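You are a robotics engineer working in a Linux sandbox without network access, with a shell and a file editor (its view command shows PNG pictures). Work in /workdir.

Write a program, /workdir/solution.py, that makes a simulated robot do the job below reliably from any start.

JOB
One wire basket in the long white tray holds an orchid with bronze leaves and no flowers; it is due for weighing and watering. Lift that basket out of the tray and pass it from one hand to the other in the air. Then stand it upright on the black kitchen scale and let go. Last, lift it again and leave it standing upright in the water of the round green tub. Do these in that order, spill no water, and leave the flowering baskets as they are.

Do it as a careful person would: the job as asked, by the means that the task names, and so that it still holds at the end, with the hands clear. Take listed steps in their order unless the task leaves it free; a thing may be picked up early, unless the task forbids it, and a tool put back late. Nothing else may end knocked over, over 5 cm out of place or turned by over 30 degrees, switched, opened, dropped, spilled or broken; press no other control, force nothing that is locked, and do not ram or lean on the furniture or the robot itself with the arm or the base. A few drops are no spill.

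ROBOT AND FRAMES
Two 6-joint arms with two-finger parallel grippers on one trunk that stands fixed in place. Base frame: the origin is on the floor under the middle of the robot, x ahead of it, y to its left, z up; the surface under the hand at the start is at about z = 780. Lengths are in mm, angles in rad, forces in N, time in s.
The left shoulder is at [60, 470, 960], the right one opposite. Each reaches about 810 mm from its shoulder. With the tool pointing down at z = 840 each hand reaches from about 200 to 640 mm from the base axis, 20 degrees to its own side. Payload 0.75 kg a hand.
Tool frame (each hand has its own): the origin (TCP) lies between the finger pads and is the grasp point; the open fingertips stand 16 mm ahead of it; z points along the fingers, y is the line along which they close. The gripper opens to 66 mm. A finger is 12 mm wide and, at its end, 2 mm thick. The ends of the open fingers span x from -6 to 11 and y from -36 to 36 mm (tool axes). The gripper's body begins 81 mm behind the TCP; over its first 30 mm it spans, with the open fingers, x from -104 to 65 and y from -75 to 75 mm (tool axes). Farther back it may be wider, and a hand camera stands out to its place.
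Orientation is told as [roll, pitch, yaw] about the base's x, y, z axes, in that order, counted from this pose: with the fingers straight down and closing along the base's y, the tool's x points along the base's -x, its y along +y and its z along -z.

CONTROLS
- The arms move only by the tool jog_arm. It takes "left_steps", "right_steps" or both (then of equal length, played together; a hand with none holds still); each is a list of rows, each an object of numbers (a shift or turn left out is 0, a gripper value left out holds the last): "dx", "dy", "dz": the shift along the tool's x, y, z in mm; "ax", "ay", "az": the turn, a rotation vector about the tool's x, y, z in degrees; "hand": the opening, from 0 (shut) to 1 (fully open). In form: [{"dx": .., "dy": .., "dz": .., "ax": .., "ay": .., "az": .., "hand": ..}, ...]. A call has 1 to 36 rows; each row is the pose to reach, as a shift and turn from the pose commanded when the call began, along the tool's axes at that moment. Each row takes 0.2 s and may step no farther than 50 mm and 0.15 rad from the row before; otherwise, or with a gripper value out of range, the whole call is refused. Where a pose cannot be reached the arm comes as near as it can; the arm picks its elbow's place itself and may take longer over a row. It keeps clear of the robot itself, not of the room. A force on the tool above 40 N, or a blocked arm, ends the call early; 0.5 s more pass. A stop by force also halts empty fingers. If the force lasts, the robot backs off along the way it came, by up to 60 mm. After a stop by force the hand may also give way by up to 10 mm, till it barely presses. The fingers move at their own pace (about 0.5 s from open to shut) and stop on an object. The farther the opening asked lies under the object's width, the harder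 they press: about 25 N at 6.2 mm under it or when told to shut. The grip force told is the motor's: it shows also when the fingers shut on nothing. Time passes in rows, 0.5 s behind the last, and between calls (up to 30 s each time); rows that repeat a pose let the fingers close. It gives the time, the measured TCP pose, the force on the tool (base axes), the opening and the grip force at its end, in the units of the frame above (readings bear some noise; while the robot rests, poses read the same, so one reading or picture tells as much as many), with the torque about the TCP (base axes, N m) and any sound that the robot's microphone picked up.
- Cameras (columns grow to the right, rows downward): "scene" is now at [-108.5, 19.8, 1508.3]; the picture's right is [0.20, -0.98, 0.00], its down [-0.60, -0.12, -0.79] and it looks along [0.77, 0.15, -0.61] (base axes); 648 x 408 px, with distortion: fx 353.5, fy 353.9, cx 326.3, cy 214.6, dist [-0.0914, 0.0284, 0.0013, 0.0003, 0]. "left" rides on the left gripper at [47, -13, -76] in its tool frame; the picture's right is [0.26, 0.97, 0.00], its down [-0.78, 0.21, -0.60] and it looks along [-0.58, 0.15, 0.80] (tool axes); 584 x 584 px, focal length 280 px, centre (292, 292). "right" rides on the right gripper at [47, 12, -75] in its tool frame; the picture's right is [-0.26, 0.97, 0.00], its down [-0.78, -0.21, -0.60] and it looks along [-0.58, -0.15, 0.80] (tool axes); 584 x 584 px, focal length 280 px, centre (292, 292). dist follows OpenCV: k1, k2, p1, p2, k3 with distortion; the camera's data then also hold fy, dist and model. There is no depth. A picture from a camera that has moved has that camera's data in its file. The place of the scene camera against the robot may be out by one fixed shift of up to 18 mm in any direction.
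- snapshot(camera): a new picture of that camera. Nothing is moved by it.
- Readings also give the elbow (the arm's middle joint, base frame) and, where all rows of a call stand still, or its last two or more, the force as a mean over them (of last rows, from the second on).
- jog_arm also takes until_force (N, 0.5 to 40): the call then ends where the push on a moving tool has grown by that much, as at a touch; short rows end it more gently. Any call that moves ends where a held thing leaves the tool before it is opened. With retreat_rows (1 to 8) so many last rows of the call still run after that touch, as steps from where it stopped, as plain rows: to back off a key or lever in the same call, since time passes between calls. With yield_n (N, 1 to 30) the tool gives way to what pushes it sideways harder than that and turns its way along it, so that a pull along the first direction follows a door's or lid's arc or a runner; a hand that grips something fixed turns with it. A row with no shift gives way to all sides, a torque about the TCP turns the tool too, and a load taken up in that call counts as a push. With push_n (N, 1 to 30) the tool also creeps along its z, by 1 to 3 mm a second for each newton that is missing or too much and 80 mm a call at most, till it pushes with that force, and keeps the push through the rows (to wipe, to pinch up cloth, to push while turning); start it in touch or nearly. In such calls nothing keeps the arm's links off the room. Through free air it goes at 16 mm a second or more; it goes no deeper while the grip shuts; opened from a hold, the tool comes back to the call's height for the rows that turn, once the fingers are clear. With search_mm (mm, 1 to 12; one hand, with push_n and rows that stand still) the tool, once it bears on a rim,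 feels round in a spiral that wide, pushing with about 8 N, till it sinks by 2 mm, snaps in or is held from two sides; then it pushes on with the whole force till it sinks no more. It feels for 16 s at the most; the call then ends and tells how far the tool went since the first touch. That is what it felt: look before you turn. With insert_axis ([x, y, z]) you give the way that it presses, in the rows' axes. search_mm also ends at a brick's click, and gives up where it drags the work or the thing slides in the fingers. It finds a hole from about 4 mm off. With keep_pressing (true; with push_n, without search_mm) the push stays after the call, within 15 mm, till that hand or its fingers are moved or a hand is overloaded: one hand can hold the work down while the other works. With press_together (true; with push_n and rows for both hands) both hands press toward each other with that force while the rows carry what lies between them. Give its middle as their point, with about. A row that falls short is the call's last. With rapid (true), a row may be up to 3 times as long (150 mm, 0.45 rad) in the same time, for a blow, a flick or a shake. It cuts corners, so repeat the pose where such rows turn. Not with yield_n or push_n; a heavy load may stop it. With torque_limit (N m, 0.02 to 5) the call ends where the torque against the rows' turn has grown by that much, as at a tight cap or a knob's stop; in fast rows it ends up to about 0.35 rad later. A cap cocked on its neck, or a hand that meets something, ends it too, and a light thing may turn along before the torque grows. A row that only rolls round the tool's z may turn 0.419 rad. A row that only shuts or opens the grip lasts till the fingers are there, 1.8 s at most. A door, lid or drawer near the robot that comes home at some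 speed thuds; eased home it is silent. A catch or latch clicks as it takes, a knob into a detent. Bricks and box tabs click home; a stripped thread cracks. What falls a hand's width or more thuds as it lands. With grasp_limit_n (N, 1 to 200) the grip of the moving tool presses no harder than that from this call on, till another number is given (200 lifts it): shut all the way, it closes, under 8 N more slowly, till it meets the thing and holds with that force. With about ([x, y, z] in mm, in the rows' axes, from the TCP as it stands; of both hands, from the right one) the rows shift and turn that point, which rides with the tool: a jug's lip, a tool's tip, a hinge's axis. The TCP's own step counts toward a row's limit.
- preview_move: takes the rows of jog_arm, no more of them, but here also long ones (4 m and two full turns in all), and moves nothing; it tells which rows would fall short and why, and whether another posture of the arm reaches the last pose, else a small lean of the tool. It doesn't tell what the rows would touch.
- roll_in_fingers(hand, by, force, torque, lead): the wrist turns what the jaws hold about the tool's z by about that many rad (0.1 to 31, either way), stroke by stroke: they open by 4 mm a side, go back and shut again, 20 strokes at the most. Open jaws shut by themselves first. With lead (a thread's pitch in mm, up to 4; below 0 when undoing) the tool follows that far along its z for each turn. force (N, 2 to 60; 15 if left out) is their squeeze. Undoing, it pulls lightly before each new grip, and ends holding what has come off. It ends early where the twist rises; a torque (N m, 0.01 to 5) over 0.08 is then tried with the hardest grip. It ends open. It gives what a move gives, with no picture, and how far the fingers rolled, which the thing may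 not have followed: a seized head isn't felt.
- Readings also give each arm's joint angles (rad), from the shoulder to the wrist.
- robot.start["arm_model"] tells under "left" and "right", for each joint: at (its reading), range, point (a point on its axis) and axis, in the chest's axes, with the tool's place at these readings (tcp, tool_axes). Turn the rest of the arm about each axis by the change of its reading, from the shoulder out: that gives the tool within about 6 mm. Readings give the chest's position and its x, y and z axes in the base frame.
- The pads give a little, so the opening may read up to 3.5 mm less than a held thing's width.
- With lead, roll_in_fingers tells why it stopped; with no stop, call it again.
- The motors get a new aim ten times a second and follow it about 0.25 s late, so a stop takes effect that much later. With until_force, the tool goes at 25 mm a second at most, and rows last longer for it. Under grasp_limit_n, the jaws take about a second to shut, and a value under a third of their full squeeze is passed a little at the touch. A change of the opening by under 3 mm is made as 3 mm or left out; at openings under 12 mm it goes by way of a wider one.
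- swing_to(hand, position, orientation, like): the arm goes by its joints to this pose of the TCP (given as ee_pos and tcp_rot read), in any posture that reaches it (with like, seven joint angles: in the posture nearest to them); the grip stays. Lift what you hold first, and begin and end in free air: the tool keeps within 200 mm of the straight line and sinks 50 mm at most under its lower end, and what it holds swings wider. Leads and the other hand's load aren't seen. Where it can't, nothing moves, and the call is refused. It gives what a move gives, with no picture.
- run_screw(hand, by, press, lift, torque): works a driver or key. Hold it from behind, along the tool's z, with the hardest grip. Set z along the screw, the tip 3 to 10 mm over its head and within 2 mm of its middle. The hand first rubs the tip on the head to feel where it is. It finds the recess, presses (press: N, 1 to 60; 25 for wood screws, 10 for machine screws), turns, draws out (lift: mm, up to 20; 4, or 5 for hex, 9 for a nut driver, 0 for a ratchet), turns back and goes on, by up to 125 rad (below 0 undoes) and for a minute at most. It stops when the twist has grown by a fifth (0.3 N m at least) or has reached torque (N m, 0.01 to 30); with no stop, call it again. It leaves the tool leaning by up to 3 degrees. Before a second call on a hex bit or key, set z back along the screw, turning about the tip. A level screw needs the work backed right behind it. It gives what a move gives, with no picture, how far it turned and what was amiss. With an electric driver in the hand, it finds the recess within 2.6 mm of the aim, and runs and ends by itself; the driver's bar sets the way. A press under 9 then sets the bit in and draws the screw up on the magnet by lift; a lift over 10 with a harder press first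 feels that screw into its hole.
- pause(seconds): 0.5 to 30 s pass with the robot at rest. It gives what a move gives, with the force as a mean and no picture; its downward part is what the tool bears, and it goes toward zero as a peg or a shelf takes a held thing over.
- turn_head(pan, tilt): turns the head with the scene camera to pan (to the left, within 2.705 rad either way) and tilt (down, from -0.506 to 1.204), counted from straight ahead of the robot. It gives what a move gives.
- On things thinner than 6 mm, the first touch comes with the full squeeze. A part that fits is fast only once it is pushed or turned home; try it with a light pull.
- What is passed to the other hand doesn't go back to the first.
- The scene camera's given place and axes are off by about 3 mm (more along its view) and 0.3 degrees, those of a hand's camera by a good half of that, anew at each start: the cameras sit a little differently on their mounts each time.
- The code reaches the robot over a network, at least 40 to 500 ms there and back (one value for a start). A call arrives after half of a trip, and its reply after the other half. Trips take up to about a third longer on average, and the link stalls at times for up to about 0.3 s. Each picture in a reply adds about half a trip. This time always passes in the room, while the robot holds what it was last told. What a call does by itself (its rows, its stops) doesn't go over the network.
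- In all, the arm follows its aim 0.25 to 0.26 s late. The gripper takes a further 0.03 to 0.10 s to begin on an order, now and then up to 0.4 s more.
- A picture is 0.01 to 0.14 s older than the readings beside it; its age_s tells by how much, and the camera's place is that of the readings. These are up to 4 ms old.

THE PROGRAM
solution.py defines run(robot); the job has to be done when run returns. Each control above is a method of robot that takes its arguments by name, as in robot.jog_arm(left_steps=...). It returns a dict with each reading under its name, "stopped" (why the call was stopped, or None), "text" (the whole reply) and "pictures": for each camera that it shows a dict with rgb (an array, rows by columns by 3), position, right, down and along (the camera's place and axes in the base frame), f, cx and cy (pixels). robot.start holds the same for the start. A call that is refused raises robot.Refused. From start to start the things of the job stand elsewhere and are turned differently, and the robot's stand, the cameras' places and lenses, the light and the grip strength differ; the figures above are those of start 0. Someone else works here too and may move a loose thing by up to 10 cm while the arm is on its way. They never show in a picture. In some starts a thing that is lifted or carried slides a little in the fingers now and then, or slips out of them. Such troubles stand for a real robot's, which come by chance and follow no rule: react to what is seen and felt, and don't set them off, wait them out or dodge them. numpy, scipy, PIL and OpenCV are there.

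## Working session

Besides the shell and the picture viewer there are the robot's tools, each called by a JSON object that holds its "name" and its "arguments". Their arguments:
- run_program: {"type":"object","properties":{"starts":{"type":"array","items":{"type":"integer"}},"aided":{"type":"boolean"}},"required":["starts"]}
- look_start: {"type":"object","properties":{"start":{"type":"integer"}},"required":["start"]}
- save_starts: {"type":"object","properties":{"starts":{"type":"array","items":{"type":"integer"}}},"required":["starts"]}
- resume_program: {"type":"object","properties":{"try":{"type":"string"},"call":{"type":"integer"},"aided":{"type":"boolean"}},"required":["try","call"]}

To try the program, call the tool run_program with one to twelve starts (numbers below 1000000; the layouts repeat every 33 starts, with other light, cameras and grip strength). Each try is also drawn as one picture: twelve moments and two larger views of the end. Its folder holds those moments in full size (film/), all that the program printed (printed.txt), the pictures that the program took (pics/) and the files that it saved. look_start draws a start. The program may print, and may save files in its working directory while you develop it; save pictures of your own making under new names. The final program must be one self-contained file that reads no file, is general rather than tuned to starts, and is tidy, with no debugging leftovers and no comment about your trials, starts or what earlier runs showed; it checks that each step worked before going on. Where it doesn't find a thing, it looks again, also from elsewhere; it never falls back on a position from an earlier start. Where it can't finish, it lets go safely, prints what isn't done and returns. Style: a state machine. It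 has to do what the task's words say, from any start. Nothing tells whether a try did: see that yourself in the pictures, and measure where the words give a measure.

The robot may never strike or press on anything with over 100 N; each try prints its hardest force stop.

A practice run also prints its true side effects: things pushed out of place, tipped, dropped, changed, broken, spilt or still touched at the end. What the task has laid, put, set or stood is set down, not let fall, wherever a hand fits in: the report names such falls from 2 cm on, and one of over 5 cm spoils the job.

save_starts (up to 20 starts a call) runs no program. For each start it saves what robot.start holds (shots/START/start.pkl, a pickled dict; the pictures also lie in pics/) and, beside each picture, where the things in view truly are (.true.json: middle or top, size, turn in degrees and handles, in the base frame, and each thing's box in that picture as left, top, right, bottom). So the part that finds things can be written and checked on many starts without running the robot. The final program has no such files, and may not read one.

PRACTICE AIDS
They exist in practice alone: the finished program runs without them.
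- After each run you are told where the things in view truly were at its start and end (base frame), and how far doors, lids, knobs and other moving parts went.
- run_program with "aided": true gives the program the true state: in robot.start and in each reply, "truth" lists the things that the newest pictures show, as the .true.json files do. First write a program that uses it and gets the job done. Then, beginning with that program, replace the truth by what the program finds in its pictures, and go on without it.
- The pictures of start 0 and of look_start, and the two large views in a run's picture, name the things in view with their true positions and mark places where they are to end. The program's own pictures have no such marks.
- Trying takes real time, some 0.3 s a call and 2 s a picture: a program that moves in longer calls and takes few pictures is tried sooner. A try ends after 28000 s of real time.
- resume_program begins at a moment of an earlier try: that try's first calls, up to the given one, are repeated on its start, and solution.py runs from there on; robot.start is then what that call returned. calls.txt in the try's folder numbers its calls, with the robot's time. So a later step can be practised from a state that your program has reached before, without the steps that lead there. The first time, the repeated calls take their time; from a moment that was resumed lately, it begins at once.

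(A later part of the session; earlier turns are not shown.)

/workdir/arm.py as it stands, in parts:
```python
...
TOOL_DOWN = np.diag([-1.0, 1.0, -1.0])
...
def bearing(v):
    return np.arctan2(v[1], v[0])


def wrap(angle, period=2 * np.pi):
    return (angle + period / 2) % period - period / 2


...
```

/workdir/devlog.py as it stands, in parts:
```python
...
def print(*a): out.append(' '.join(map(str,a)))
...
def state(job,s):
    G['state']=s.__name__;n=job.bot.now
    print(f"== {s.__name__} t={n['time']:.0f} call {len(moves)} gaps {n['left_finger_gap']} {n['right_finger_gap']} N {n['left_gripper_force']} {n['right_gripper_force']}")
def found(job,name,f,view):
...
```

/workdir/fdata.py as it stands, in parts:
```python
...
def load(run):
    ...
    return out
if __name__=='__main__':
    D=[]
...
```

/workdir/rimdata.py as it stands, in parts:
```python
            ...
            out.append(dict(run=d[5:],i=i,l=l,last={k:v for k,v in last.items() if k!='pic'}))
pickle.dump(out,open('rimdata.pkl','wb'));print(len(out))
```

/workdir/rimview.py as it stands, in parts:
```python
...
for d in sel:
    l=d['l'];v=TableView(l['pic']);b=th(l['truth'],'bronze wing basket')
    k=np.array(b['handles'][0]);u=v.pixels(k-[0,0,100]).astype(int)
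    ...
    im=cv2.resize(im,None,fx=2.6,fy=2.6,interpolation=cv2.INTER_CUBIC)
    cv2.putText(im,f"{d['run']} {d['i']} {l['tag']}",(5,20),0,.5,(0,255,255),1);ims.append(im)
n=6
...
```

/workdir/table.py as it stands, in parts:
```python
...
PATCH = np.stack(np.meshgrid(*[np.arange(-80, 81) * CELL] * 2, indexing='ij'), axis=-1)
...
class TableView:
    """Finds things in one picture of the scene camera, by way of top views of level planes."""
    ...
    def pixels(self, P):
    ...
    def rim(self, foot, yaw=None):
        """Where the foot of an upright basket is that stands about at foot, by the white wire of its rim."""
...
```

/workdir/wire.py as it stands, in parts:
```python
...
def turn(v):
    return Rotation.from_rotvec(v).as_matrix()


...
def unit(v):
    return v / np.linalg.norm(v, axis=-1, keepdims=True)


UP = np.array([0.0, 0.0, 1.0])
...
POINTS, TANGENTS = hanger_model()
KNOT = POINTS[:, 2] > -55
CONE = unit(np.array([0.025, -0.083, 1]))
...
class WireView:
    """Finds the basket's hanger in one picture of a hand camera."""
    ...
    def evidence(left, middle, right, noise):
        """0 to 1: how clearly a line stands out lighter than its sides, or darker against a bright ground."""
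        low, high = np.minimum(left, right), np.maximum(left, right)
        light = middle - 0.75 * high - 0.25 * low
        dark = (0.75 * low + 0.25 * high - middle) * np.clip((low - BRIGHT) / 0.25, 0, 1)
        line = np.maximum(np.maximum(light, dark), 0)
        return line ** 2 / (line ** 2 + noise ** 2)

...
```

View /workdir/v/a.png

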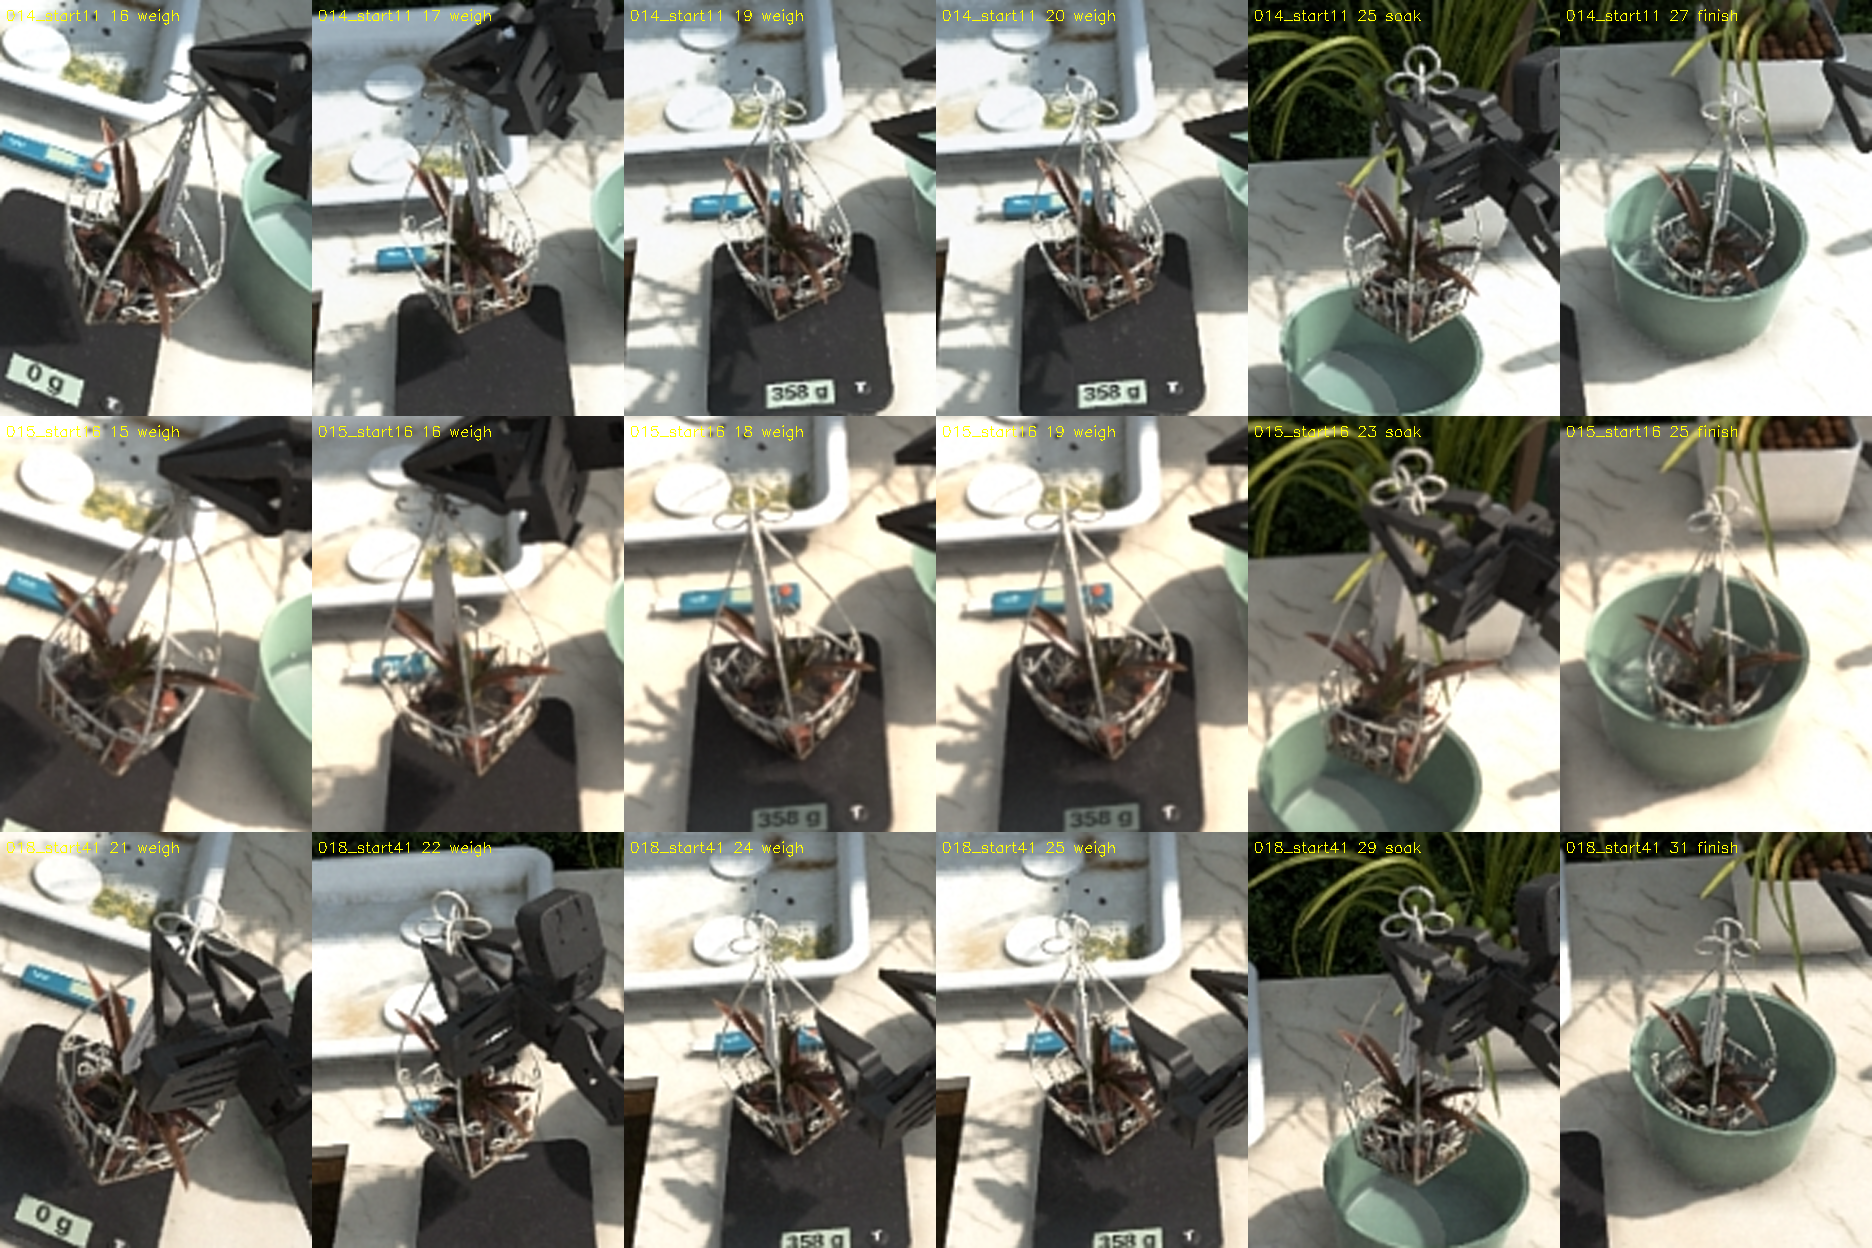

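```bash
cd /workdir; cat > cage.py <<'E'
import sys,pickle
from table import *
np.set_printoptions(precision=1,suppress=True,linewidth=170)
D=pickle.load(open('rimdata.pkl','rb'))
def th(t,n):
    for x in t or []:
        if x['name']==n: return x
def pose(r): return np.array(r['right_ee_pos']),Rotation.from_euler('xyz',r['right_tcp_rot']).as_matrix()@TOOL_DOWN
def prior(d):
    p,R=d['last']['fit'][:2];r=d['l']['r']
    if r['right_finger_gap']<40:
        p0,R0=pose(d['last']['r']);p1,R1=pose(r);M=R1@R0.T
        return p1+M@(p-p0),M@R
    return p,turn(bearing(R[:,0])*UP)
def frame(rim=(56,4),foot=48,hz=-153):
    a=np.linspace(0,2*np.pi,81);mid=np.array([-3.2,8.4])
    curves=[np.c_[mid+((rim[0]+rim[1]*np.cos(4*a))*[np.cos(a),np.sin(a)]).T,0*a+hz]]
    if foot:
        c=np.array([[1,0],[0,1],[-1,0],[0,-1],[1,0]])
        for k in range(4):
            curves.append(np.linspace(np.r_[mid+c[k]*sum(rim),hz],np.r_[mid+c[k]*foot,-221],14))
            curves.append(np.linspace(np.r_[mid+c[k]*foot,-221],np.r_[mid+c[k+1]*foot,-221],14))
    return np.vstack([POINTS]+[(c[1:]+c[:-1])/2 for c in curves]),np.vstack([TANGENTS]+[unit(c[1:]-c[:-1]) for c in curves])
def fit(v,place,axes,P0,T0,W,twists=(-.2,-.1,0,.1,.2),noise=.12,side=1.8,leans=((0,0),)):
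    grey=np.log(v.pic['rgb'].min(axis=2).astype(np.float32)+20)
    sh=np.pad(PATCH[56:-56,56:-56],((0,0),(0,0),(0,1)));best=[]
    for tw in twists:
      for ln in leans:
        R=turn([ln[0],ln[1],0])@axes@turn(CONE*tw);P=place+P0@R.T
        d=unit(v.pixels(P+T0@R.T)-v.pixels(P));n=np.c_[-d[:,1],d[:,0]]
        u=v.pixels(P+sh.reshape(-1,1,3))
        g=[cv2.remap(grey,(u+s*n).astype(np.float32),None,cv2.INTER_LINEAR) for s in (-side,0,side)]
        e=WireView.evidence(*g,noise)
        s=((e@W)/W.sum()).reshape(sh.shape[:2]);s=cv2.GaussianBlur(s,(0,0),.7);s=s-cv2.GaussianBlur(s,(0,0),6)
        c=np.unravel_index(s.argmax(),s.shape);s2=s.copy();s2[np.linalg.norm(sh-sh[c],axis=-1)>12]=-1
        best.append((s[c],place+sh[c],R,s))
    sc,p,R,_=max(best,key=lambda b:b[0])
    S=np.max([b[3] for b in best],0);second=S[np.linalg.norm(sh+place-p,axis=-1)>15].max()
    return sc,second,p,R
if __name__=='__main__':
    P0,T0=frame();W=np.r_[np.where(KNOT,.5,1),np.ones(80),np.zeros(len(P0)-len(POINTS)-80)]
    ims=[]
    for d in D:
        if d['l']['tag']=='weigh' and d['l'].get('found',[''])[0]=='scale' and d['l']['r']['right_finger_gap']>40: continue
        l=d['l'];v=TableView(l['pic']);b=th(l['truth'],'bronze wing basket');k=np.array(b['handles'][0])
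        p,R=prior(d);sc,s2,q,R=fit(v,p,R,P0,T0,W)
        print(d['run'],d['i'],l['tag'],'gap %.0f'%l['r']['right_finger_gap'],'%.3f %.3f'%(sc,s2),'prior',p-k,'fit',q-k)
        if any(a in d['run'] for a in sys.argv[1:]):
            u0=v.pixels(k-[0,0,100]).astype(int);K=3
            im=np.pad(l['pic']['rgb'],((100,100),(100,100),(0,0)))[u0[1]+30:u0[1]+180,u0[0]+40:u0[0]+160,::-1]
            im=cv2.resize(im,None,fx=K,fy=K,interpolation=cv2.INTER_CUBIC)
            for x,y in (v.pixels(q+P0@R.T)-u0+[60,70]+.5)*K: cv2.circle(im,(int(x),int(y)),1,(0,0,255),-1)
            cv2.putText(im,f"{d['run']} {d['i']} {l['tag']}",(5,20),0,.5,(0,255,255),1);ims.append(im)
    n=5
    while len(ims)%n: ims.append(ims[0]*0)
    if ims: cv2.imwrite('v/a.png',np.vstack([np.hstack(ims[i:i+n]) for i in range(0,len(ims),n)]))
E
time python3 cage.py 018_start41 015_start16 014_start11
```

```text
013_start1 16 weigh gap 2 0.132 0.074 prior [-10.8  -0.3  -2. ] fit [ 1.7  7.2 -2. ]
013_start1 17 weigh gap 2 0.145 0.060 prior [-10.6   1.   -3.7] fit [ 1.9  8.5 -3.7]
013_start1 20 weigh gap 66 0.188 0.083 prior [-12.8  -2.8   1.6] fit [-5.3  2.2  1.6]
013_start1 24 soak gap 20 0.111 0.071 prior [-5.  -2.1  0.7] fit [ 5.  -2.1  0.7]
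013_start1 26 finish gap 66 0.184 0.096 prior [-5.8 -1.4  5.5] fit [-3.3  3.6  5.5]
013_start2 16 weigh gap 0 0.099 0.079 prior [-13.2   8.1  -9.2] fit [11.8  8.1 -9.2]
013_start2 17 weigh gap 0 0.141 0.065 prior [-11.8   9.2  -6.1] fit [ 5.7  9.2 -6.1]
013_start2 20 weigh gap 66 0.185 0.116 prior [-17.6   7.7  -7.9] fit [ 2.4  0.2 -7.9]
013_start2 24 soak gap 21 0.128 0.095 prior [-7.7 14.7 -6. ] fit [14.8 -5.3 -6. ]
013_start2 26 finish gap 66 0.199 0.098 prior [-14.6  18.5   0.9] fit [ 0.4 -1.5  0.9]
013_start4 16 weigh gap 2 0.080 0.058 prior [-11.7   8.   -4.9] fit [23.3  0.5 -4.9]
013_start4 17 weigh gap 2 0.074 0.073 prior [-11.7   7.9  -4.4] fit [-16.7   0.4  -4.4]
013_start4 20 weigh gap 66 0.152 0.103 prior [-19.9   5.7 -10.7] fit [ 12.6   5.7 -10.7]
013_start4 25 soak gap 19 0.087 0.076 prior [-10.5  18.7  -9.6] fit [32.  -1.3 -9.6]
013_start4 27 finish gap 66 0.143 0.101 prior [-20.1  28.9 -10.1] fit [  9.9   1.4 -10.1]
013_start5 16 weigh gap 2 0.110 0.061 prior [-3.8 -6.4  3.1] fit [-18.8  -6.4   3.1]
013_start5 17 weigh gap 2 0.092 0.071 prior [-3.9 -6.8 -1. ] fit [-23.9  -4.3  -1. ]
013_start5 20 weigh gap 66 0.168 0.077 prior [ -3.5 -11.1   5.7] fit [-3.5  8.9  5.7]
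013_start5 24 soak gap 20 0.109 0.075 prior [-4.9 -6.7  1.2] fit [12.6  3.3  1.2]
013_start5 26 finish gap 66 0.160 0.132 prior [  4.1 -16.3   5. ] fit [1.6 6.2 5. ]
014_start10 20 weigh gap 20 0.118 0.098 prior [ 0.3  4.3 -5.9] fit [-22.2   4.3  -5.9]
014_start10 21 weigh gap 20 0.104 0.100 prior [ 0.3  3.4 -6.1] fit [-17.2  13.4  -6.1]
014_start10 24 weigh gap 66 0.205 0.154 prior [ 2.3  1.9 -7.6] fit [-0.2  6.9 -7.6]
014_start10 28 soak gap 20 0.122 0.091 prior [ 1.9  3.7 -5.6] fit [-10.6  13.7  -5.6]
014_start10 30 finish gap 66 0.223 0.122 prior [ 2.8  1.9 -7.8] fit [12.8 -0.6 -7.8]
014_start11 16 weigh gap 2 0.123 0.078 prior [15.4 -6.7  6.6] fit [12.9 -6.7  6.6]
014_start11 17 weigh gap 2 0.072 0.059 prior [14.8 -5.4  9.1] fit [  2.3 -10.4   9.1]
014_start11 20 weigh gap 66 0.135 0.079 prior [ 15.4 -15.3  -2.9] fit [ 7.9 -0.3 -2.9]
014_start11 25 soak gap 19 0.105 0.065 prior [  9.8 -12.5  -7. ] fit [ 39.8 -10.   -7. ]
014_start11 27 finish gap 66 0.198 0.106 prior [ 13.7 -12.9 -10.5] fit [ 13.7  -2.9 -10.5]
014_start12 16 weigh gap 2 0.084 0.069 prior [-8.6  6.8 -7.3] fit [ 1.4  4.3 -7.3]
014_start12 17 weigh gap 2 0.074 0.056 prior [-8.7  7.3 -8.2] fit [ 3.8  2.3 -8.2]
014_start12 20 weigh gap 66 0.148 0.098 prior [-17.9   5.9  -6.6] fit [ 7.1 -6.6 -6.6]
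014_start12 24 soak gap 20 0.111 0.101 prior [-5.6 13.5 -2.1] fit [19.4 -9.  -2.1]
014_start12 26 finish gap 66 0.115 0.101 prior [-10.9  16.3  -0.5] fit [11.6 -6.2 -0.5]
014_start13 17 weigh gap 2 0.137 0.086 prior [-0.6 -4.3  0.5] fit [-13.1   5.7   0.5]
014_start13 18 weigh gap 2 0.091 0.064 prior [-2.5 -4.7 -0.9] fit [-5.  15.3 -0.9]
014_start13 21 weigh gap 66 0.185 0.104 prior [-7.3 -6.8  2.1] fit [5.2 8.2 2.1]
014_start13 25 soak gap 20 0.111 0.082 prior [-6.8 -2.6  1.1] fit [20.7 -0.1  1.1]
014_start13 27 finish gap 66 0.134 0.110 prior [-4.  -7.9  2.3] fit [3.5 7.1 2.3]
014_start6 16 weigh gap 2 0.102 0.069 prior [-4.2 -8.4 -3.9] fit [15.8  6.6 -3.9]
014_start6 17 weigh gap 2 0.073 0.060 prior [-3.8 -8.7 -5.9] fit [18.7 11.3 -5.9]
014_start6 20 weigh gap 66 0.199 0.086 prior [  2.  -16.4  -1.6] fit [ 2.  11.1 -1.6]
014_start6 26 soak gap 18 0.085 0.075 prior [  1.2 -13.9  -2.2] fit [18.7  6.1 -2.2]
014_start6 28 finish gap 66 0.166 0.119 prior [  3.5 -19.4  -2.9] fit [ 1.   8.1 -2.9]
014_start8 45 weigh gap 2 0.111 0.074 prior [-9.   3.1  4.8] fit [-16.5  -4.4   4.8]
014_start8 46 weigh gap 2 0.093 0.072 prior [-11.4   1.   -4.1] fit [-11.4  16.   -4.1]
014_start8 49 weigh gap 66 0.141 0.085 prior [-17.5   2.2   5.9] fit [-2.5 -2.8  5.9]
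014_start8 53 soak gap 18 0.085 0.083 prior [-16.4   7.3  -2. ] fit [18.6 -7.7 -2. ]
014_start8 55 finish gap 66 0.154 0.089 prior [-17.8  12.1   4.8] fit [ 4.7 -2.9  4.8]
015_start10 18 weigh gap 2 0.088 0.075 prior [ 6.7  0.6 -3.2] fit [-23.3   3.1  -3.2]
015_start10 19 weigh gap 2 0.102 0.073 prior [ 7.   0.9 -3.4] fit [-18.    5.9  -3.4]
015_start10 22 weigh gap 66 0.153 0.118 prior [ 4.9 -7.3 -6.4] fit [-0.1  5.2 -6.4]
015_start10 27 soak gap 27 0.100 0.090 prior [ 2.   7.8 -0.7] fit [-10.5  17.8  -0.7]
015_start10 29 finish gap 66 0.151 0.138 prior [ 3.4  4.1 -5.7] fit [13.4 -0.9 -5.7]
015_start14 14 weigh gap 2 0.079 0.058 prior [-4.7 -4.8  1.1] fit [ 15.3 -12.3   1.1]
015_start14 15 weigh gap 2 0.087 0.063 prior [-5.6 -4.3  1.2] fit [19.4 -9.3  1.2]
015_start14 18 weigh gap 66 0.159 0.078 prior [-2.3 -6.9  2.6] fit [0.2 3.1 2.6]
015_start14 22 soak gap 19 0.092 0.074 prior [ 2.4 -5.5  0.7] fit [17.4 -0.5  0.7]
015_start14 24 finish gap 66 0.146 0.131 prior [ 2.8 -8.4 -1.4] fit [17.8 -3.4 -1.4]
015_start15 14 weigh gap 2 0.123 0.074 prior [-2.2 -2.5 -7.3] fit [-2.2  7.5 -7.3]
015_start15 15 weigh gap 2 0.077 0.072 prior [-2.9 -2.  -5.7] fit [-0.4 10.5 -5.7]
015_start15 18 weigh gap 66 0.149 0.116 prior [ -7.6  -7.4 -10. ] fit [  9.9   5.1 -10. ]
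015_start15 22 soak gap 19 0.085 0.073 prior [-4.5  5.9 -6.7] fit [30.5 -6.6 -6.7]
015_start15 24 finish gap 66 0.178 0.092 prior [-8.7  9.6 -9.6] fit [21.3 -2.9 -9.6]
015_start16 15 weigh gap 2 0.087 0.070 prior [-21.4   8.9 -21.3] fit [ 11.1  21.4 -21.3]
015_start16 16 weigh gap 2 0.074 0.051 prior [-21.1  12.5 -16.5] fit [  3.9  25.  -16.5]
015_start16 19 weigh gap 66 0.162 0.097 prior [-35.9  10.6 -19.4] fit [ 21.6  10.6 -19.4]
015_start16 23 soak gap 20 0.102 0.077 prior [-21.5  27.3  -9.8] fit [38.5 -0.2 -9.8]
015_start16 25 finish gap 66 0.128 0.095 prior [-37.4  36.9  -3. ] fit [20.1  1.9 -3. ]
015_start17 14 weigh gap 2 0.121 0.052 prior [ 4.9 -3.2 -1. ] fit [ 7.4 -3.2 -1. ]
015_start17 15 weigh gap 2 0.119 0.058 prior [ 4.2 -3.8 -1.9] fit [ 9.2 -6.3 -1.9]
015_start17 18 weigh gap 66 0.147 0.095 prior [  5.7 -12.4  -2.2] fit [ 8.2 -2.4 -2.2]
015_start17 22 soak gap 19 0.131 0.083 prior [ 5.1 -6.6 -5.2] fit [30.1 -9.1 -5.2]
015_start17 24 finish gap 66 0.160 0.132 prior [  6.3 -10.5  -6. ] fit [ 8.8 -3.  -6. ]
015_start18 14 weigh gap 2 0.138 0.065 prior [-8.3 -3.3 -0.8] fit [ 1.7 -0.8 -0.8]
015_start18 15 weigh gap 2 0.096 0.055 prior [-8.6 -1.7 -0.8] fit [ 3.9 -4.2 -0.8]
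015_start18 18 weigh gap 66 0.150 0.080 prior [-11.6  -3.4   3.1] fit [-4.1 -0.9  3.1]
015_start18 22 soak gap 20 0.110 0.050 prior [-4.3 -1.7  1. ] fit [ 3.2 -1.7  1. ]
015_start18 24 finish gap 66 0.135 0.115 prior [-6.8  1.3  3.6] fit [-1.8 -1.2  3.6]
015_start8 15 weigh gap 2 0.094 0.079 prior [-14.8   1.8  -3.6] fit [-4.8 -3.2 -3.6]
015_start8 16 weigh gap 2 0.092 0.071 prior [-15.2   1.9  -5.1] fit [-22.7  -3.1  -5.1]
015_start8 19 weigh gap 66 0.165 0.091 prior [-22.   -0.7  -3.5] fit [ 3.   1.8 -3.5]
015_start8 23 soak gap 29 0.080 0.080 prior [-15.4  10.2   2.7] fit [-12.9  -7.3   2.7]
015_start8 25 finish gap 66 0.183 0.100 prior [-18.9  12.5   3.9] fit [ 3.6 -2.5  3.9]
018_start19 15 weigh gap 2 0.122 0.094 prior [19.9  5.  -3.1] fit [ 7.4 -7.5 -3.1]
018_start19 16 weigh gap 2 0.110 0.089 prior [19.9  0.6 -1.4] fit [ 4.9 -4.4 -1.4]
018_start19 19 weigh gap 66 0.154 0.095 prior [ 18.5  -9.  -14.7] fit [ 18.5  -4.  -14.7]
018_start19 24 soak gap 23 0.107 0.098 prior [ 17.6   4.  -11.6] fit [ 22.6  -6.  -11.6]
018_start19 26 finish gap 66 0.148 0.122 prior [ 12.9   6.2 -19.6] fit [ 25.4 -13.8 -19.6]
018_start41 21 weigh gap 19 0.072 0.072 prior [-14.    5.7   4.5] fit [-21.5   8.2   4.5]
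018_start41 22 weigh gap 19 0.071 0.070 prior [-14.8   6.1   4.8] fit [-39.8   8.6   4.8]
018_start41 25 weigh gap 66 0.122 0.063 prior [-20.3  12.2   6.4] fit [-0.3 -0.3  6.4]
018_start41 29 soak gap 20 0.082 0.065 prior [-13.7   9.6  -0. ] fit [-53.7   2.1  -0. ]
018_start41 31 finish gap 66 0.176 0.116 prior [-19.5  15.4   2.2] fit [ 8.  -4.6  2.2]
018_start51 15 weigh gap 2 0.141 0.097 prior [-7.1 -5.2 -1.2] fit [ 5.4 12.3 -1.2]
018_start51 16 weigh gap 2 0.145 0.077 prior [-9.  -3.5 -1.1] fit [11.  11.5 -1.1]
018_start51 19 weigh gap 66 0.196 0.098 prior [-9.7 -3.3  1. ] fit [2.8 9.2 1. ]
018_start51 23 soak gap 20 0.094 0.061 prior [-4.8  0.   0.6] fit [20.2  2.5  0.6]
018_start51 25 finish gap 66 0.156 0.109 prior [-5.9  0.9  1.6] fit [9.1 3.4 1.6]
018_start52 15 weigh gap 2 0.082 0.067 prior [22.8  2.4 -5.1] fit [ -2.2 -12.6  -5.1]
018_start52 16 weigh gap 2 0.120 0.078 prior [22.2 -0.5 -3.8] fit [-2.8 -8.  -3.8]
018_start52 19 weigh gap 66 0.142 0.097 prior [ 20.3  -9.2 -17.1] fit [ 17.8  -9.2 -17.1]
018_start52 24 soak gap 29 0.123 0.109 prior [ 18.    6.6 -10.2] fit [ 43.  -25.9 -10.2]
018_start52 26 finish gap 66 0.164 0.094 prior [ 14.    8.2 -22.6] fit [ 24.  -16.8 -22.6]
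real	0m31.166s
user	0m59.981s
sys	0m1.558s
```

View /workdir/v/a.png

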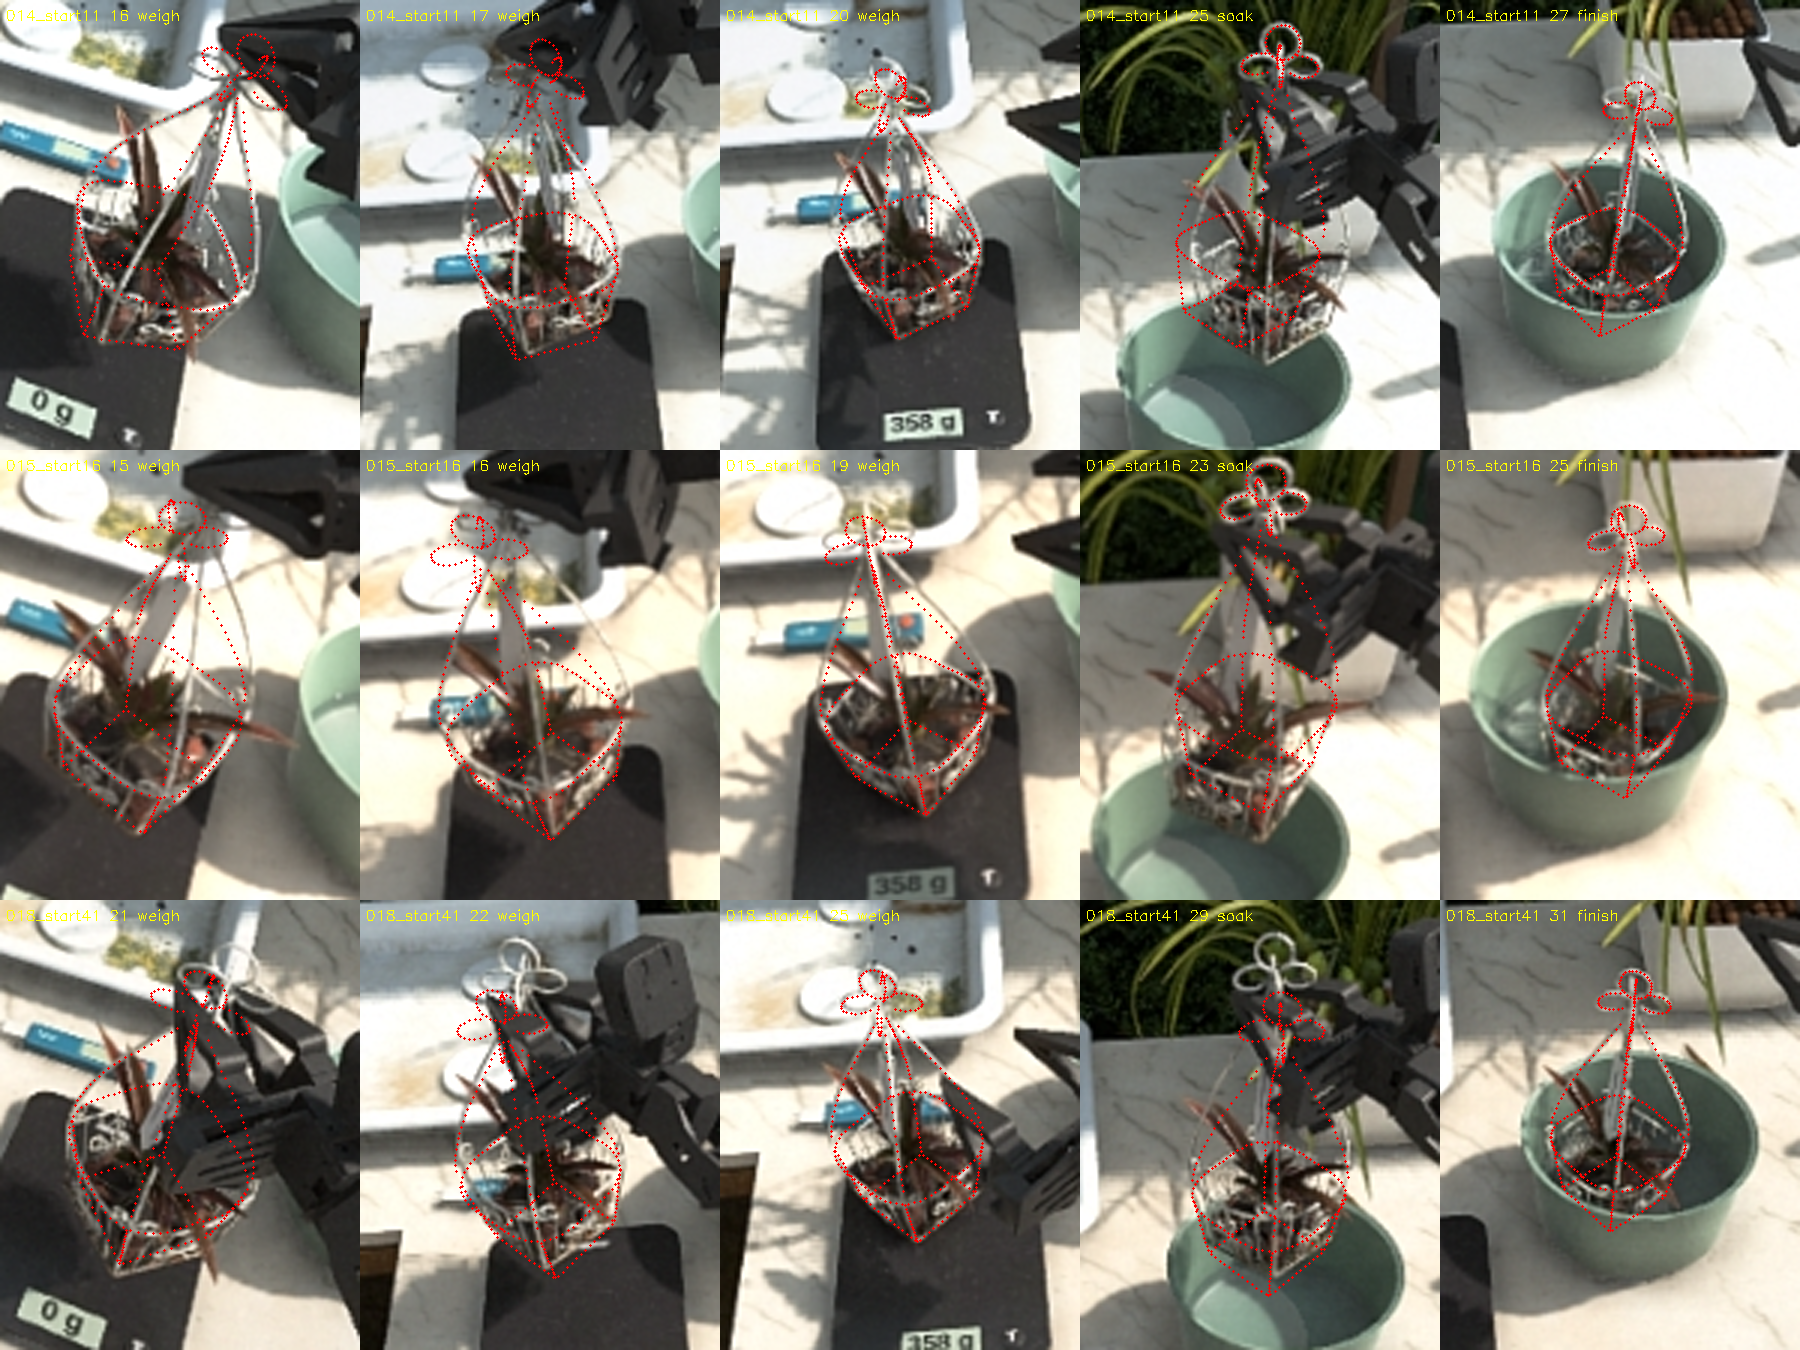

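```bash
cd /workdir; cat > hang.py <<'E'
from cage import *
for d in D:
    l=d['l'];r=l['r']
    if r['right_finger_gap']>40 or l.get('found',[''])[0]=='rim': continue
    b=th(l['truth'],'bronze wing basket');k=np.array(b['handles'][0]);c=np.array(b['centre'])
    p,R=pose(r);H=turn(-bearing(R[:,2])*UP);pp,RR=prior(d)
    yaw=np.radians(b['yaw']+45)
    # centre of box from knot when upright
    up0=turn(yaw*UP)@[-3.2,8.4,-94];v=c-k
    tiltfoot=(v-up0)*223/94
    nxt=[e for e in D if e['run']==d['run'] and e['i']>d['i'] and e['l']['r']['right_finger_gap']>40]
    c2=np.array(th(nxt[0]['l']['truth'],'bronze wing basket')['centre'])
    ft=k+turn(yaw*UP)@[-3.2,8.4,0]
    print(d['run'],l['tag'],'gap %4.1f'%r['right_finger_gap'],'head %.0f'%np.degrees(bearing(R[:,2])),'rel %4.0f'%np.degrees(wrap(yaw-bearing(R[:,2]))),'tilt',b['tilt'],'foot by tilt',(H@tiltfoot)[:2],'seen',(H@(RR@[-3.2,8.4,-223]-turn(bearing(RR[:,0])*UP)@[-3.2,8.4,-223]))[:2],'landed',(H@(c2-ft))[:2])
E
python3 hang.py | sort -k2,2 -s
```

```text
013_start1 soak gap 19.9 head 49 rel   46 tilt 4 foot by tilt [  0.6 -15.5] seen [ 7.7 14.9] landed [ -7.8 -10.9]
013_start2 soak gap 20.8 head 54 rel   46 tilt 0 foot by tilt [-1.1  0. ] seen [ 5.  -5.4] landed [ 0.5 -3. ]
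013_start4 soak gap 19.4 head 40 rel -143 tilt 3 foot by tilt [-11.7  -3.2] seen [ 4.1 13.6] landed [-2.3 -7.5]
013_start5 soak gap 19.9 head 44 rel   45 tilt 1 foot by tilt [-2.5  2.6] seen [ 4.9 -7.2] landed [-9.7 10.9]
014_start10 soak gap 20.4 head 57 rel  -40 tilt 3 foot by tilt [-2.7  8.1] seen [ -0.  -25.2] landed [-1.7  0.6]
014_start11 soak gap 19.4 head 29 rel -132 tilt 6 foot by tilt [-22.7  -6.9] seen [-8.7 15. ] landed [-3.  -5.5]
014_start12 soak gap 19.7 head 31 rel -138 tilt 4 foot by tilt [ 1.9 16.6] seen [ 11.  -11.2] landed [-19.1  10.9]
014_start13 soak gap 20.1 head 41 rel   41 tilt 1 foot by tilt [-3.8  0.1] seen [  3.6 -10.4] landed [-3.1  1.3]
014_start6 soak gap 17.8 head 38 rel -138 tilt 5 foot by tilt [-18.8  -5.4] seen [ 0.6 13.2] landed [ 6.1 -0.6]
014_start8 soak gap 18.5 head 39 rel -137 tilt 7 foot by tilt [-23.2  15.7] seen [ 11.1 -17.6] landed [-31.8  12.8]
015_start10 soak gap 27.0 head 42 rel   49 tilt 1 foot by tilt [ 6.3 -1.4] seen [  1.8 -28.1] landed [-13.6  12.8]
015_start14 soak gap 19.2 head 38 rel -136 tilt 3 foot by tilt [-5.4 -7.8] seen [-0.  25.6] landed [-11.3  -5.1]
015_start15 soak gap 18.7 head 40 rel -134 tilt 6 foot by tilt [-13.6  19.1] seen [-1.5 -7.5] landed [-23.2  13.8]
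015_start16 soak gap 20.1 head 55 rel   43 tilt 3 foot by tilt [ 2.2 10.6] seen [ 1.5 -9.7] landed [ 1.9 -2.2]
015_start17 soak gap 19.4 head 37 rel -135 tilt 1 foot by tilt [-4.8  0.6] seen [-3.6  0.7] landed [0.8 0.7]
015_start18 soak gap 20.2 head 44 rel   47 tilt 3 foot by tilt [  3.  -11.7] seen [ 8.8 11.6] landed [-4.3 -7.8]
015_start8 soak gap 29.4 head 45 rel -135 tilt 3 foot by tilt [  0.7 -11.4] seen [  9.1 -12.9] landed [-0.4  7.2]
018_start19 soak gap 23.1 head 43 rel -132 tilt 2 foot by tilt [-4.7  3.2] seen [-10.8  -4.7] landed [5.5 8. ]
018_start41 soak gap 19.5 head 44 rel -138 tilt 9 foot by tilt [-31.   17.7] seen [  5.  -18.7] landed [-21.6  11.5]
018_start51 soak gap 20.2 head 46 rel   46 tilt 2 foot by tilt [ 1.2 -9.7] seen [ 6.8 11.6] landed [-4.5 -4.8]
018_start52 soak gap 28.7 head 39 rel -131 tilt 4 foot by tilt [  2.5 -13.9] seen [-10.8  -8.5] landed [9.7 6.4]
013_start1 weigh gap  1.9 head 80 rel   13 tilt 5 foot by tilt [  6.8 -16.2] seen [  2.  -11.2] landed [  2.3 -15. ]
013_start2 weigh gap  0.0 head 80 rel   17 tilt 3 foot by tilt [ 9. -8.] seen [-5.6 -2.2] landed [ 16.2 -10.4]
013_start4 weigh gap  2.0 head 63 rel -170 tilt 6 foot by tilt [-23.5   1.2] seen [-30.7  37.7] landed [-14.8  -7.6]
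013_start5 weigh gap  2.2 head 80 rel   13 tilt 2 foot by tilt [ 2.9 -7.2] seen [ 20.1 -25.5] landed [-3.3 -0.8]
014_start10 weigh gap 20.4 head 78 rel  -40 tilt 3 foot by tilt [-3.6  9.7] seen [ -1.  -24.7] landed [-4.3  7.6]
014_start11 weigh gap  1.8 head 62 rel -170 tilt 1 foot by tilt [2.1 3.8] seen [13.9 26.6] landed [5.8 3.1]
014_start12 weigh gap  1.9 head 62 rel -171 tilt 3 foot by tilt [-5.1  8. ] seen [-12.6  -0.2] landed [-5.3  2.8]
014_start13 weigh gap  2.1 head 69 rel   15 tilt 4 foot by tilt [17.1 -2.8] seen [ 11.8 -31.6] landed [10.  -0.1]
014_start6 weigh gap  1.9 head 62 rel -170 tilt 2 foot by tilt [-0.8 -5.8] seen [-13.5  21.2] landed [-3.9 -4.3]
014_start8 weigh gap  2.2 head 62 rel -168 tilt 3 foot by tilt [3.4 9.8] seen [ -2.6 -19.9] landed [-10.5   1.1]
015_start10 weigh gap  2.0 head 77 rel   12 tilt 4 foot by tilt [16.  5.] seen [ 22.6 -23.9] landed [14.3  4.9]
015_start14 weigh gap  2.1 head 76 rel -171 tilt 4 foot by tilt [ -0.3 -13.2] seen [19.4 11.9] landed [ -2.5 -16.5]
015_start15 weigh gap  2.0 head 70 rel -169 tilt 3 foot by tilt [-3.5 10.8] seen [-8.8 -0.4] landed [-4.3  3.5]
015_start16 weigh gap  1.5 head 81 rel   16 tilt 3 foot by tilt [10.5 -3.1] seen [ -3.9 -17.1] landed [ 8.3 -6.8]
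015_start17 weigh gap  2.1 head 71 rel -169 tilt 0 foot by tilt [-0.6  1.7] seen [7.5 6.6] landed [1.  0.1]
015_start18 weigh gap  2.1 head 80 rel   13 tilt 5 foot by tilt [ 13.9 -14.9] seen [20.  -9.3] landed [ 10.4 -14.6]
015_start8 weigh gap  2.0 head 79 rel -173 tilt 5 foot by tilt [ 7.1 17.4] seen [3. 2.] landed [-1.1  7.5]
018_start19 weigh gap  2.1 head 69 rel -159 tilt 1 foot by tilt [0.6 3.8] seen [4.1 3.9] landed [11.   1.5]
018_start41 weigh gap 19.0 head 44 rel -137 tilt 5 foot by tilt [-9.3 19.6] seen [ 11.4 -13.2] landed [-5.5 15.3]
018_start51 weigh gap  2.2 head 79 rel   14 tilt 6 foot by tilt [ 21.1 -13.3] seen [18.4 -4.5] landed [16.7 -9.2]
018_start52 weigh gap  2.1 head 68 rel -162 tilt 2 foot by tilt [3.  7.8] seen [ 8.3 -4.5] landed [11.1  2.9]
```

```bash
cd /workdir; cat > cage2.py <<'E'
from cage import *
from multiprocessing import Pool
FOOT=np.array([-3.2,8.4,-223.])
runs=sorted({d['run'] for d in D})
def cen(t): return np.array(t.get('top') or t['centre'])
def one(run):
    E=[d for d in D if d['run']==run];o={}
    P0,T0=frame();W=np.r_[np.where(KNOT,.5,1),np.ones(80),np.zeros(len(P0)-len(POINTS)-80)]
    pans=[d['l']['found'][1]-cen(th(d['l']['truth'],'kitchen scale pan')) for d in E if d['l'].get('found',[''])[0]=='scale']
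    tubs=[d['l']['found'][1]-cen(th(d['l']['truth'],'soak tub')) for d in E if d['l'].get('found',[''])[0]=='tub']
    o['pan']=pans[0][:2];o['pan2']=pans[-1][:2];o['tub']=tubs[0][:2];o['tub2']=tubs[-1][:2]
    for d in E:
        l=d['l'];v=TableView(l['pic']);b=th(l['truth'],'bronze wing basket');k=np.array(b['handles'][0]);p,R=prior(d);kind=l['found'][0]
        if l['r']['right_finger_gap']>40 and kind!='scale':
            p[2]=(798 if kind=='rim' else 784)+223
            sc,s2,q,R=fit(v,p,R,P0,T0,W);o['stand' if kind=='rim' else 'intub']=(q+R@FOOT-cen(b))[:2]
            if kind=='rim': o['hand']=(p+R@FOOT-cen(b))[:2]
        elif l['r']['right_finger_gap']<40 and kind=='scale':
            land=cen(th([e for e in E if e['l']['r']['right_finger_gap']>40][0]['l']['truth'],'bronze wing basket'))
            R=turn(bearing(R[:,0])*UP);o['zero']=(p+R@FOOT-land)[:2]
            f=v.rim(p+R@FOOT,bearing(R[:,0]));o['rim']=o['zero'] if f is None else (f-land)[:2]
            W2=np.r_[np.where(KNOT,.3,1),np.ones(80),np.ones(len(P0)-len(POINTS)-80)*.5]
            g=np.linspace(-.1,.1,5)
            sc,s2,q,R=fit(v,p,R,P0,T0,W2,twists=(-.3,-.15,0,.15,.3),leans=[(a,b) for a in g for b in g]);o['lean']=(q+R@FOOT-land)[:2];o['sc']=np.array([sc,s2])*100
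    return o
if __name__=='__main__':
    cv2.setNumThreads(1)
    O=Pool(4).map(one,runs);keys=list(O[0]);print(keys)
    for r,o in zip(runs,O): print(r,*['%4.0f %3.0f |'%tuple(o[k]) for k in keys])
    A={k:np.array([o[k] for o in O]) for k in keys}
    for a,b in (('pan','pan2'),('tub','tub2'),('pan','tub'),('stand','pan2'),('stand','tub'),('intub','tub2'),('zero','pan'),('rim','pan'),('lean','pan')):
        e=A[a]-A[b];print(a,'-',b,e.mean(0),e.std(0),np.abs(e-e.mean(0)).max(0))
E
nproc; time OMP_NUM_THREADS=1 python3 cage2.py
```

```text
2multiprocessing.pool.RemoteTraceback: 
"""
Traceback (most recent call last):
  File "/workdir/cage2.py", line 9, in one
    pans=[d['l']['found'][1]-cen(th(d['l']['truth'],'kitchen scale pan')) for d in E if d['l'].get('found',[''])[0]=='scale']
                             ~~~^^^^^^^^^^^^^^^^^^^^^^^^^^^^^^^^^^^^^^^^^
  File "/workdir/cage2.py", line 5, in cen
    def cen(t): return np.array(t.get('top') or t['centre'])
                                ^^^^^
AttributeError: 'NoneType' object has no attribute 'get'
"""

The above exception was the direct cause of the following exception:

Traceback (most recent call last):
  File "/workdir/cage2.py", line 28, in <module>
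    O=Pool(4).map(one,runs);keys=list(O[0]);print(keys)
AttributeError: 'NoneType' object has no attribute 'get'

real	0m45.020s
user	1m25.154s
sys	0m3.236s
```

```bash
cd /workdir; python3 - <<'E'
s=open('cage2.py').read()
s=s.replace("    pans=[","    any_=lambda n:[th(d['l']['truth'],n) for d in E if th(d['l']['truth'],n)][0]\n    pans=[").replace("th(d['l']['truth'],'kitchen scale pan')","any_('kitchen scale pan')").replace("th(d['l']['truth'],'soak tub')","any_('soak tub')").replace('Pool(4)','Pool(2)')
open('cage2.py','w').write(s)
E
time OMP_NUM_THREADS=1 python3 cage2.py
```

```text
['pan', 'pan2', 'tub', 'tub2', 'zero', 'rim', 'lean', 'sc', 'stand', 'hand', 'intub']
013_start1    2   5 |    0   5 |   -2   5 |   -2   5 |  -25  -0 |  -25  -0 |   -0  13 |   13  11 |   -3   3 |  -13  -2 |    5   1 |
013_start2    2   2 |    0   2 |   -2   0 |   -2   0 |  -25  -5 |   -8 -10 |   -7  -4 |   13  11 |   -5  -0 |  -17   7 |    0  -3 |
013_start4    8  10 |    8  10 |    5   5 |    5   5 |  -12  23 |    0  10 |   -2   6 |   10   8 |    6   6 |  -19   6 |    2   5 |
013_start5    2  12 |    2  12 |    2   8 |    2   8 |   -3  -5 |    6  13 |    5  23 |   12  10 |   -1  10 |   -4 -10 |   -4   9 |
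014_start10    0  10 |    0  10 |    0   5 |    0   5 |    9   6 |    2  16 |    7   5 |   12  11 |   -5   4 |    3   2 |    5   2 |
014_start11   10   2 |   10   2 |    8   0 |   12  -2 |   14 -15 |   14 -15 |   -4  -2 |   14  12 |    9   0 |   16 -17 |    4  -1 |
014_start12    8  -2 |    8  -2 |    8  -2 |    5  -5 |   -4  11 |   -4  11 |   -4  -2 |   10   9 |   -0  -5 |  -18   8 |   11  -6 |
014_start13   10  10 |   10  10 |   10   5 |   12   5 |   -6 -14 |    8   6 |   15   9 |   14  13 |    5   8 |   -8  -7 |    4  11 |
014_start6    5  15 |    5  15 |    2  12 |    5  10 |   -6  -5 |   -6  -5 |   -9   8 |    9   8 |   -1  11 |    2 -17 |   -2   9 |
014_start8    8   2 |    8   2 |    2   0 |    5  -2 |   -5   8 |   16  18 |    1  21 |   13  11 |    3  -2 |  -17   3 |   10  -3 |
015_start10    0  10 |    0  10 |    0   5 |    0   5 |    8 -14 |  -10   6 |   -2   9 |   11  10 |   -6   5 |    4  -5 |    6   2 |
015_start14    8   5 |    8   5 |    5   2 |    8   2 |  -21   2 |   -7   6 |   -6   1 |   12  11 |    4   1 |   -1  -9 |   15  -1 |
015_start15    5   8 |    5   8 |    5   5 |    5   5 |    2   1 |    2   1 |   -2   8 |   12  10 |    3   6 |   -7  -7 |   11   3 |
015_start16   12  10 |   12  10 |   10   8 |   12   5 |  -29   5 |  -24  20 |    8  18 |    9   9 |    7   8 |  -36  10 |   14   1 |
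015_start17   10   2 |   10   2 |    8   0 |   10  -2 |    4  -5 |    5  -3 |    0  -3 |   14  10 |    5  -2 |    5 -12 |    4  -1 |
015_start18    5   2 |    2   2 |   -5   0 |   -5   0 |  -25 -10 |   -8  -2 |    5   4 |   11  11 |   -1  -1 |  -11  -3 |    3  -5 |
015_start8    8   2 |    5   2 |    2   0 |    5  -2 |   -8   2 |   -8   2 |   -7  16 |   10   8 |    1   2 |  -22  -0 |   11  -5 |
018_start19   10  -2 |   12  -2 |   12  -8 |   15  -8 |   17 -10 |    0 -12 |   -4 -13 |   13   9 |    7  -4 |   19  -9 |    5  -7 |
018_start41    8   2 |    8   2 |    8  -2 |    8  -2 |   -0  -2 |   -0  -2 |   -2   2 |   10   9 |    3  -0 |  -20  12 |    3  -2 |
018_start51    8  12 |    8  12 |    5   8 |    5   8 |  -21 -18 |    2   6 |    7  14 |   14  13 |    2  10 |  -10  -3 |    9   2 |
018_start52    8  -5 |    8  -5 |    8 -10 |   10 -12 |   21 -12 |   -2 -18 |    1 -17 |   14  12 |    2  -7 |   20 -10 |    1 -10 |
pan - pan2 [0.4 0. ] [1.2 0. ] [2.9 0. ]
tub - tub2 [-1.2  1. ] [1.7 1.2] [3.8 1.5]
pan - tub [2.1 3.3] [2.7 1.6] [7.9 3.3]
stand - pan2 [-4.5 -3.1] [1.5 1.3] [3.3 2.8]
stand - tub [-2.7  0.3] [2.8 1.8] [6.7 3.1]
intub - tub2 [ 0.1 -1. ] [6.5 2.7] [10.1  6.7]
zero - pan [-11.8  -8.3] [14.8 11.1] [29.4 22.4]
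rim - pan [-8.7 -3.3] [9.9 8.9] [28.3 18.8]
lean - pan [-6.3  0.1] [6.4 7.7] [13.7 18.7]
real	1m32.202s
user	2m35.312s
sys	0m5.610s
```

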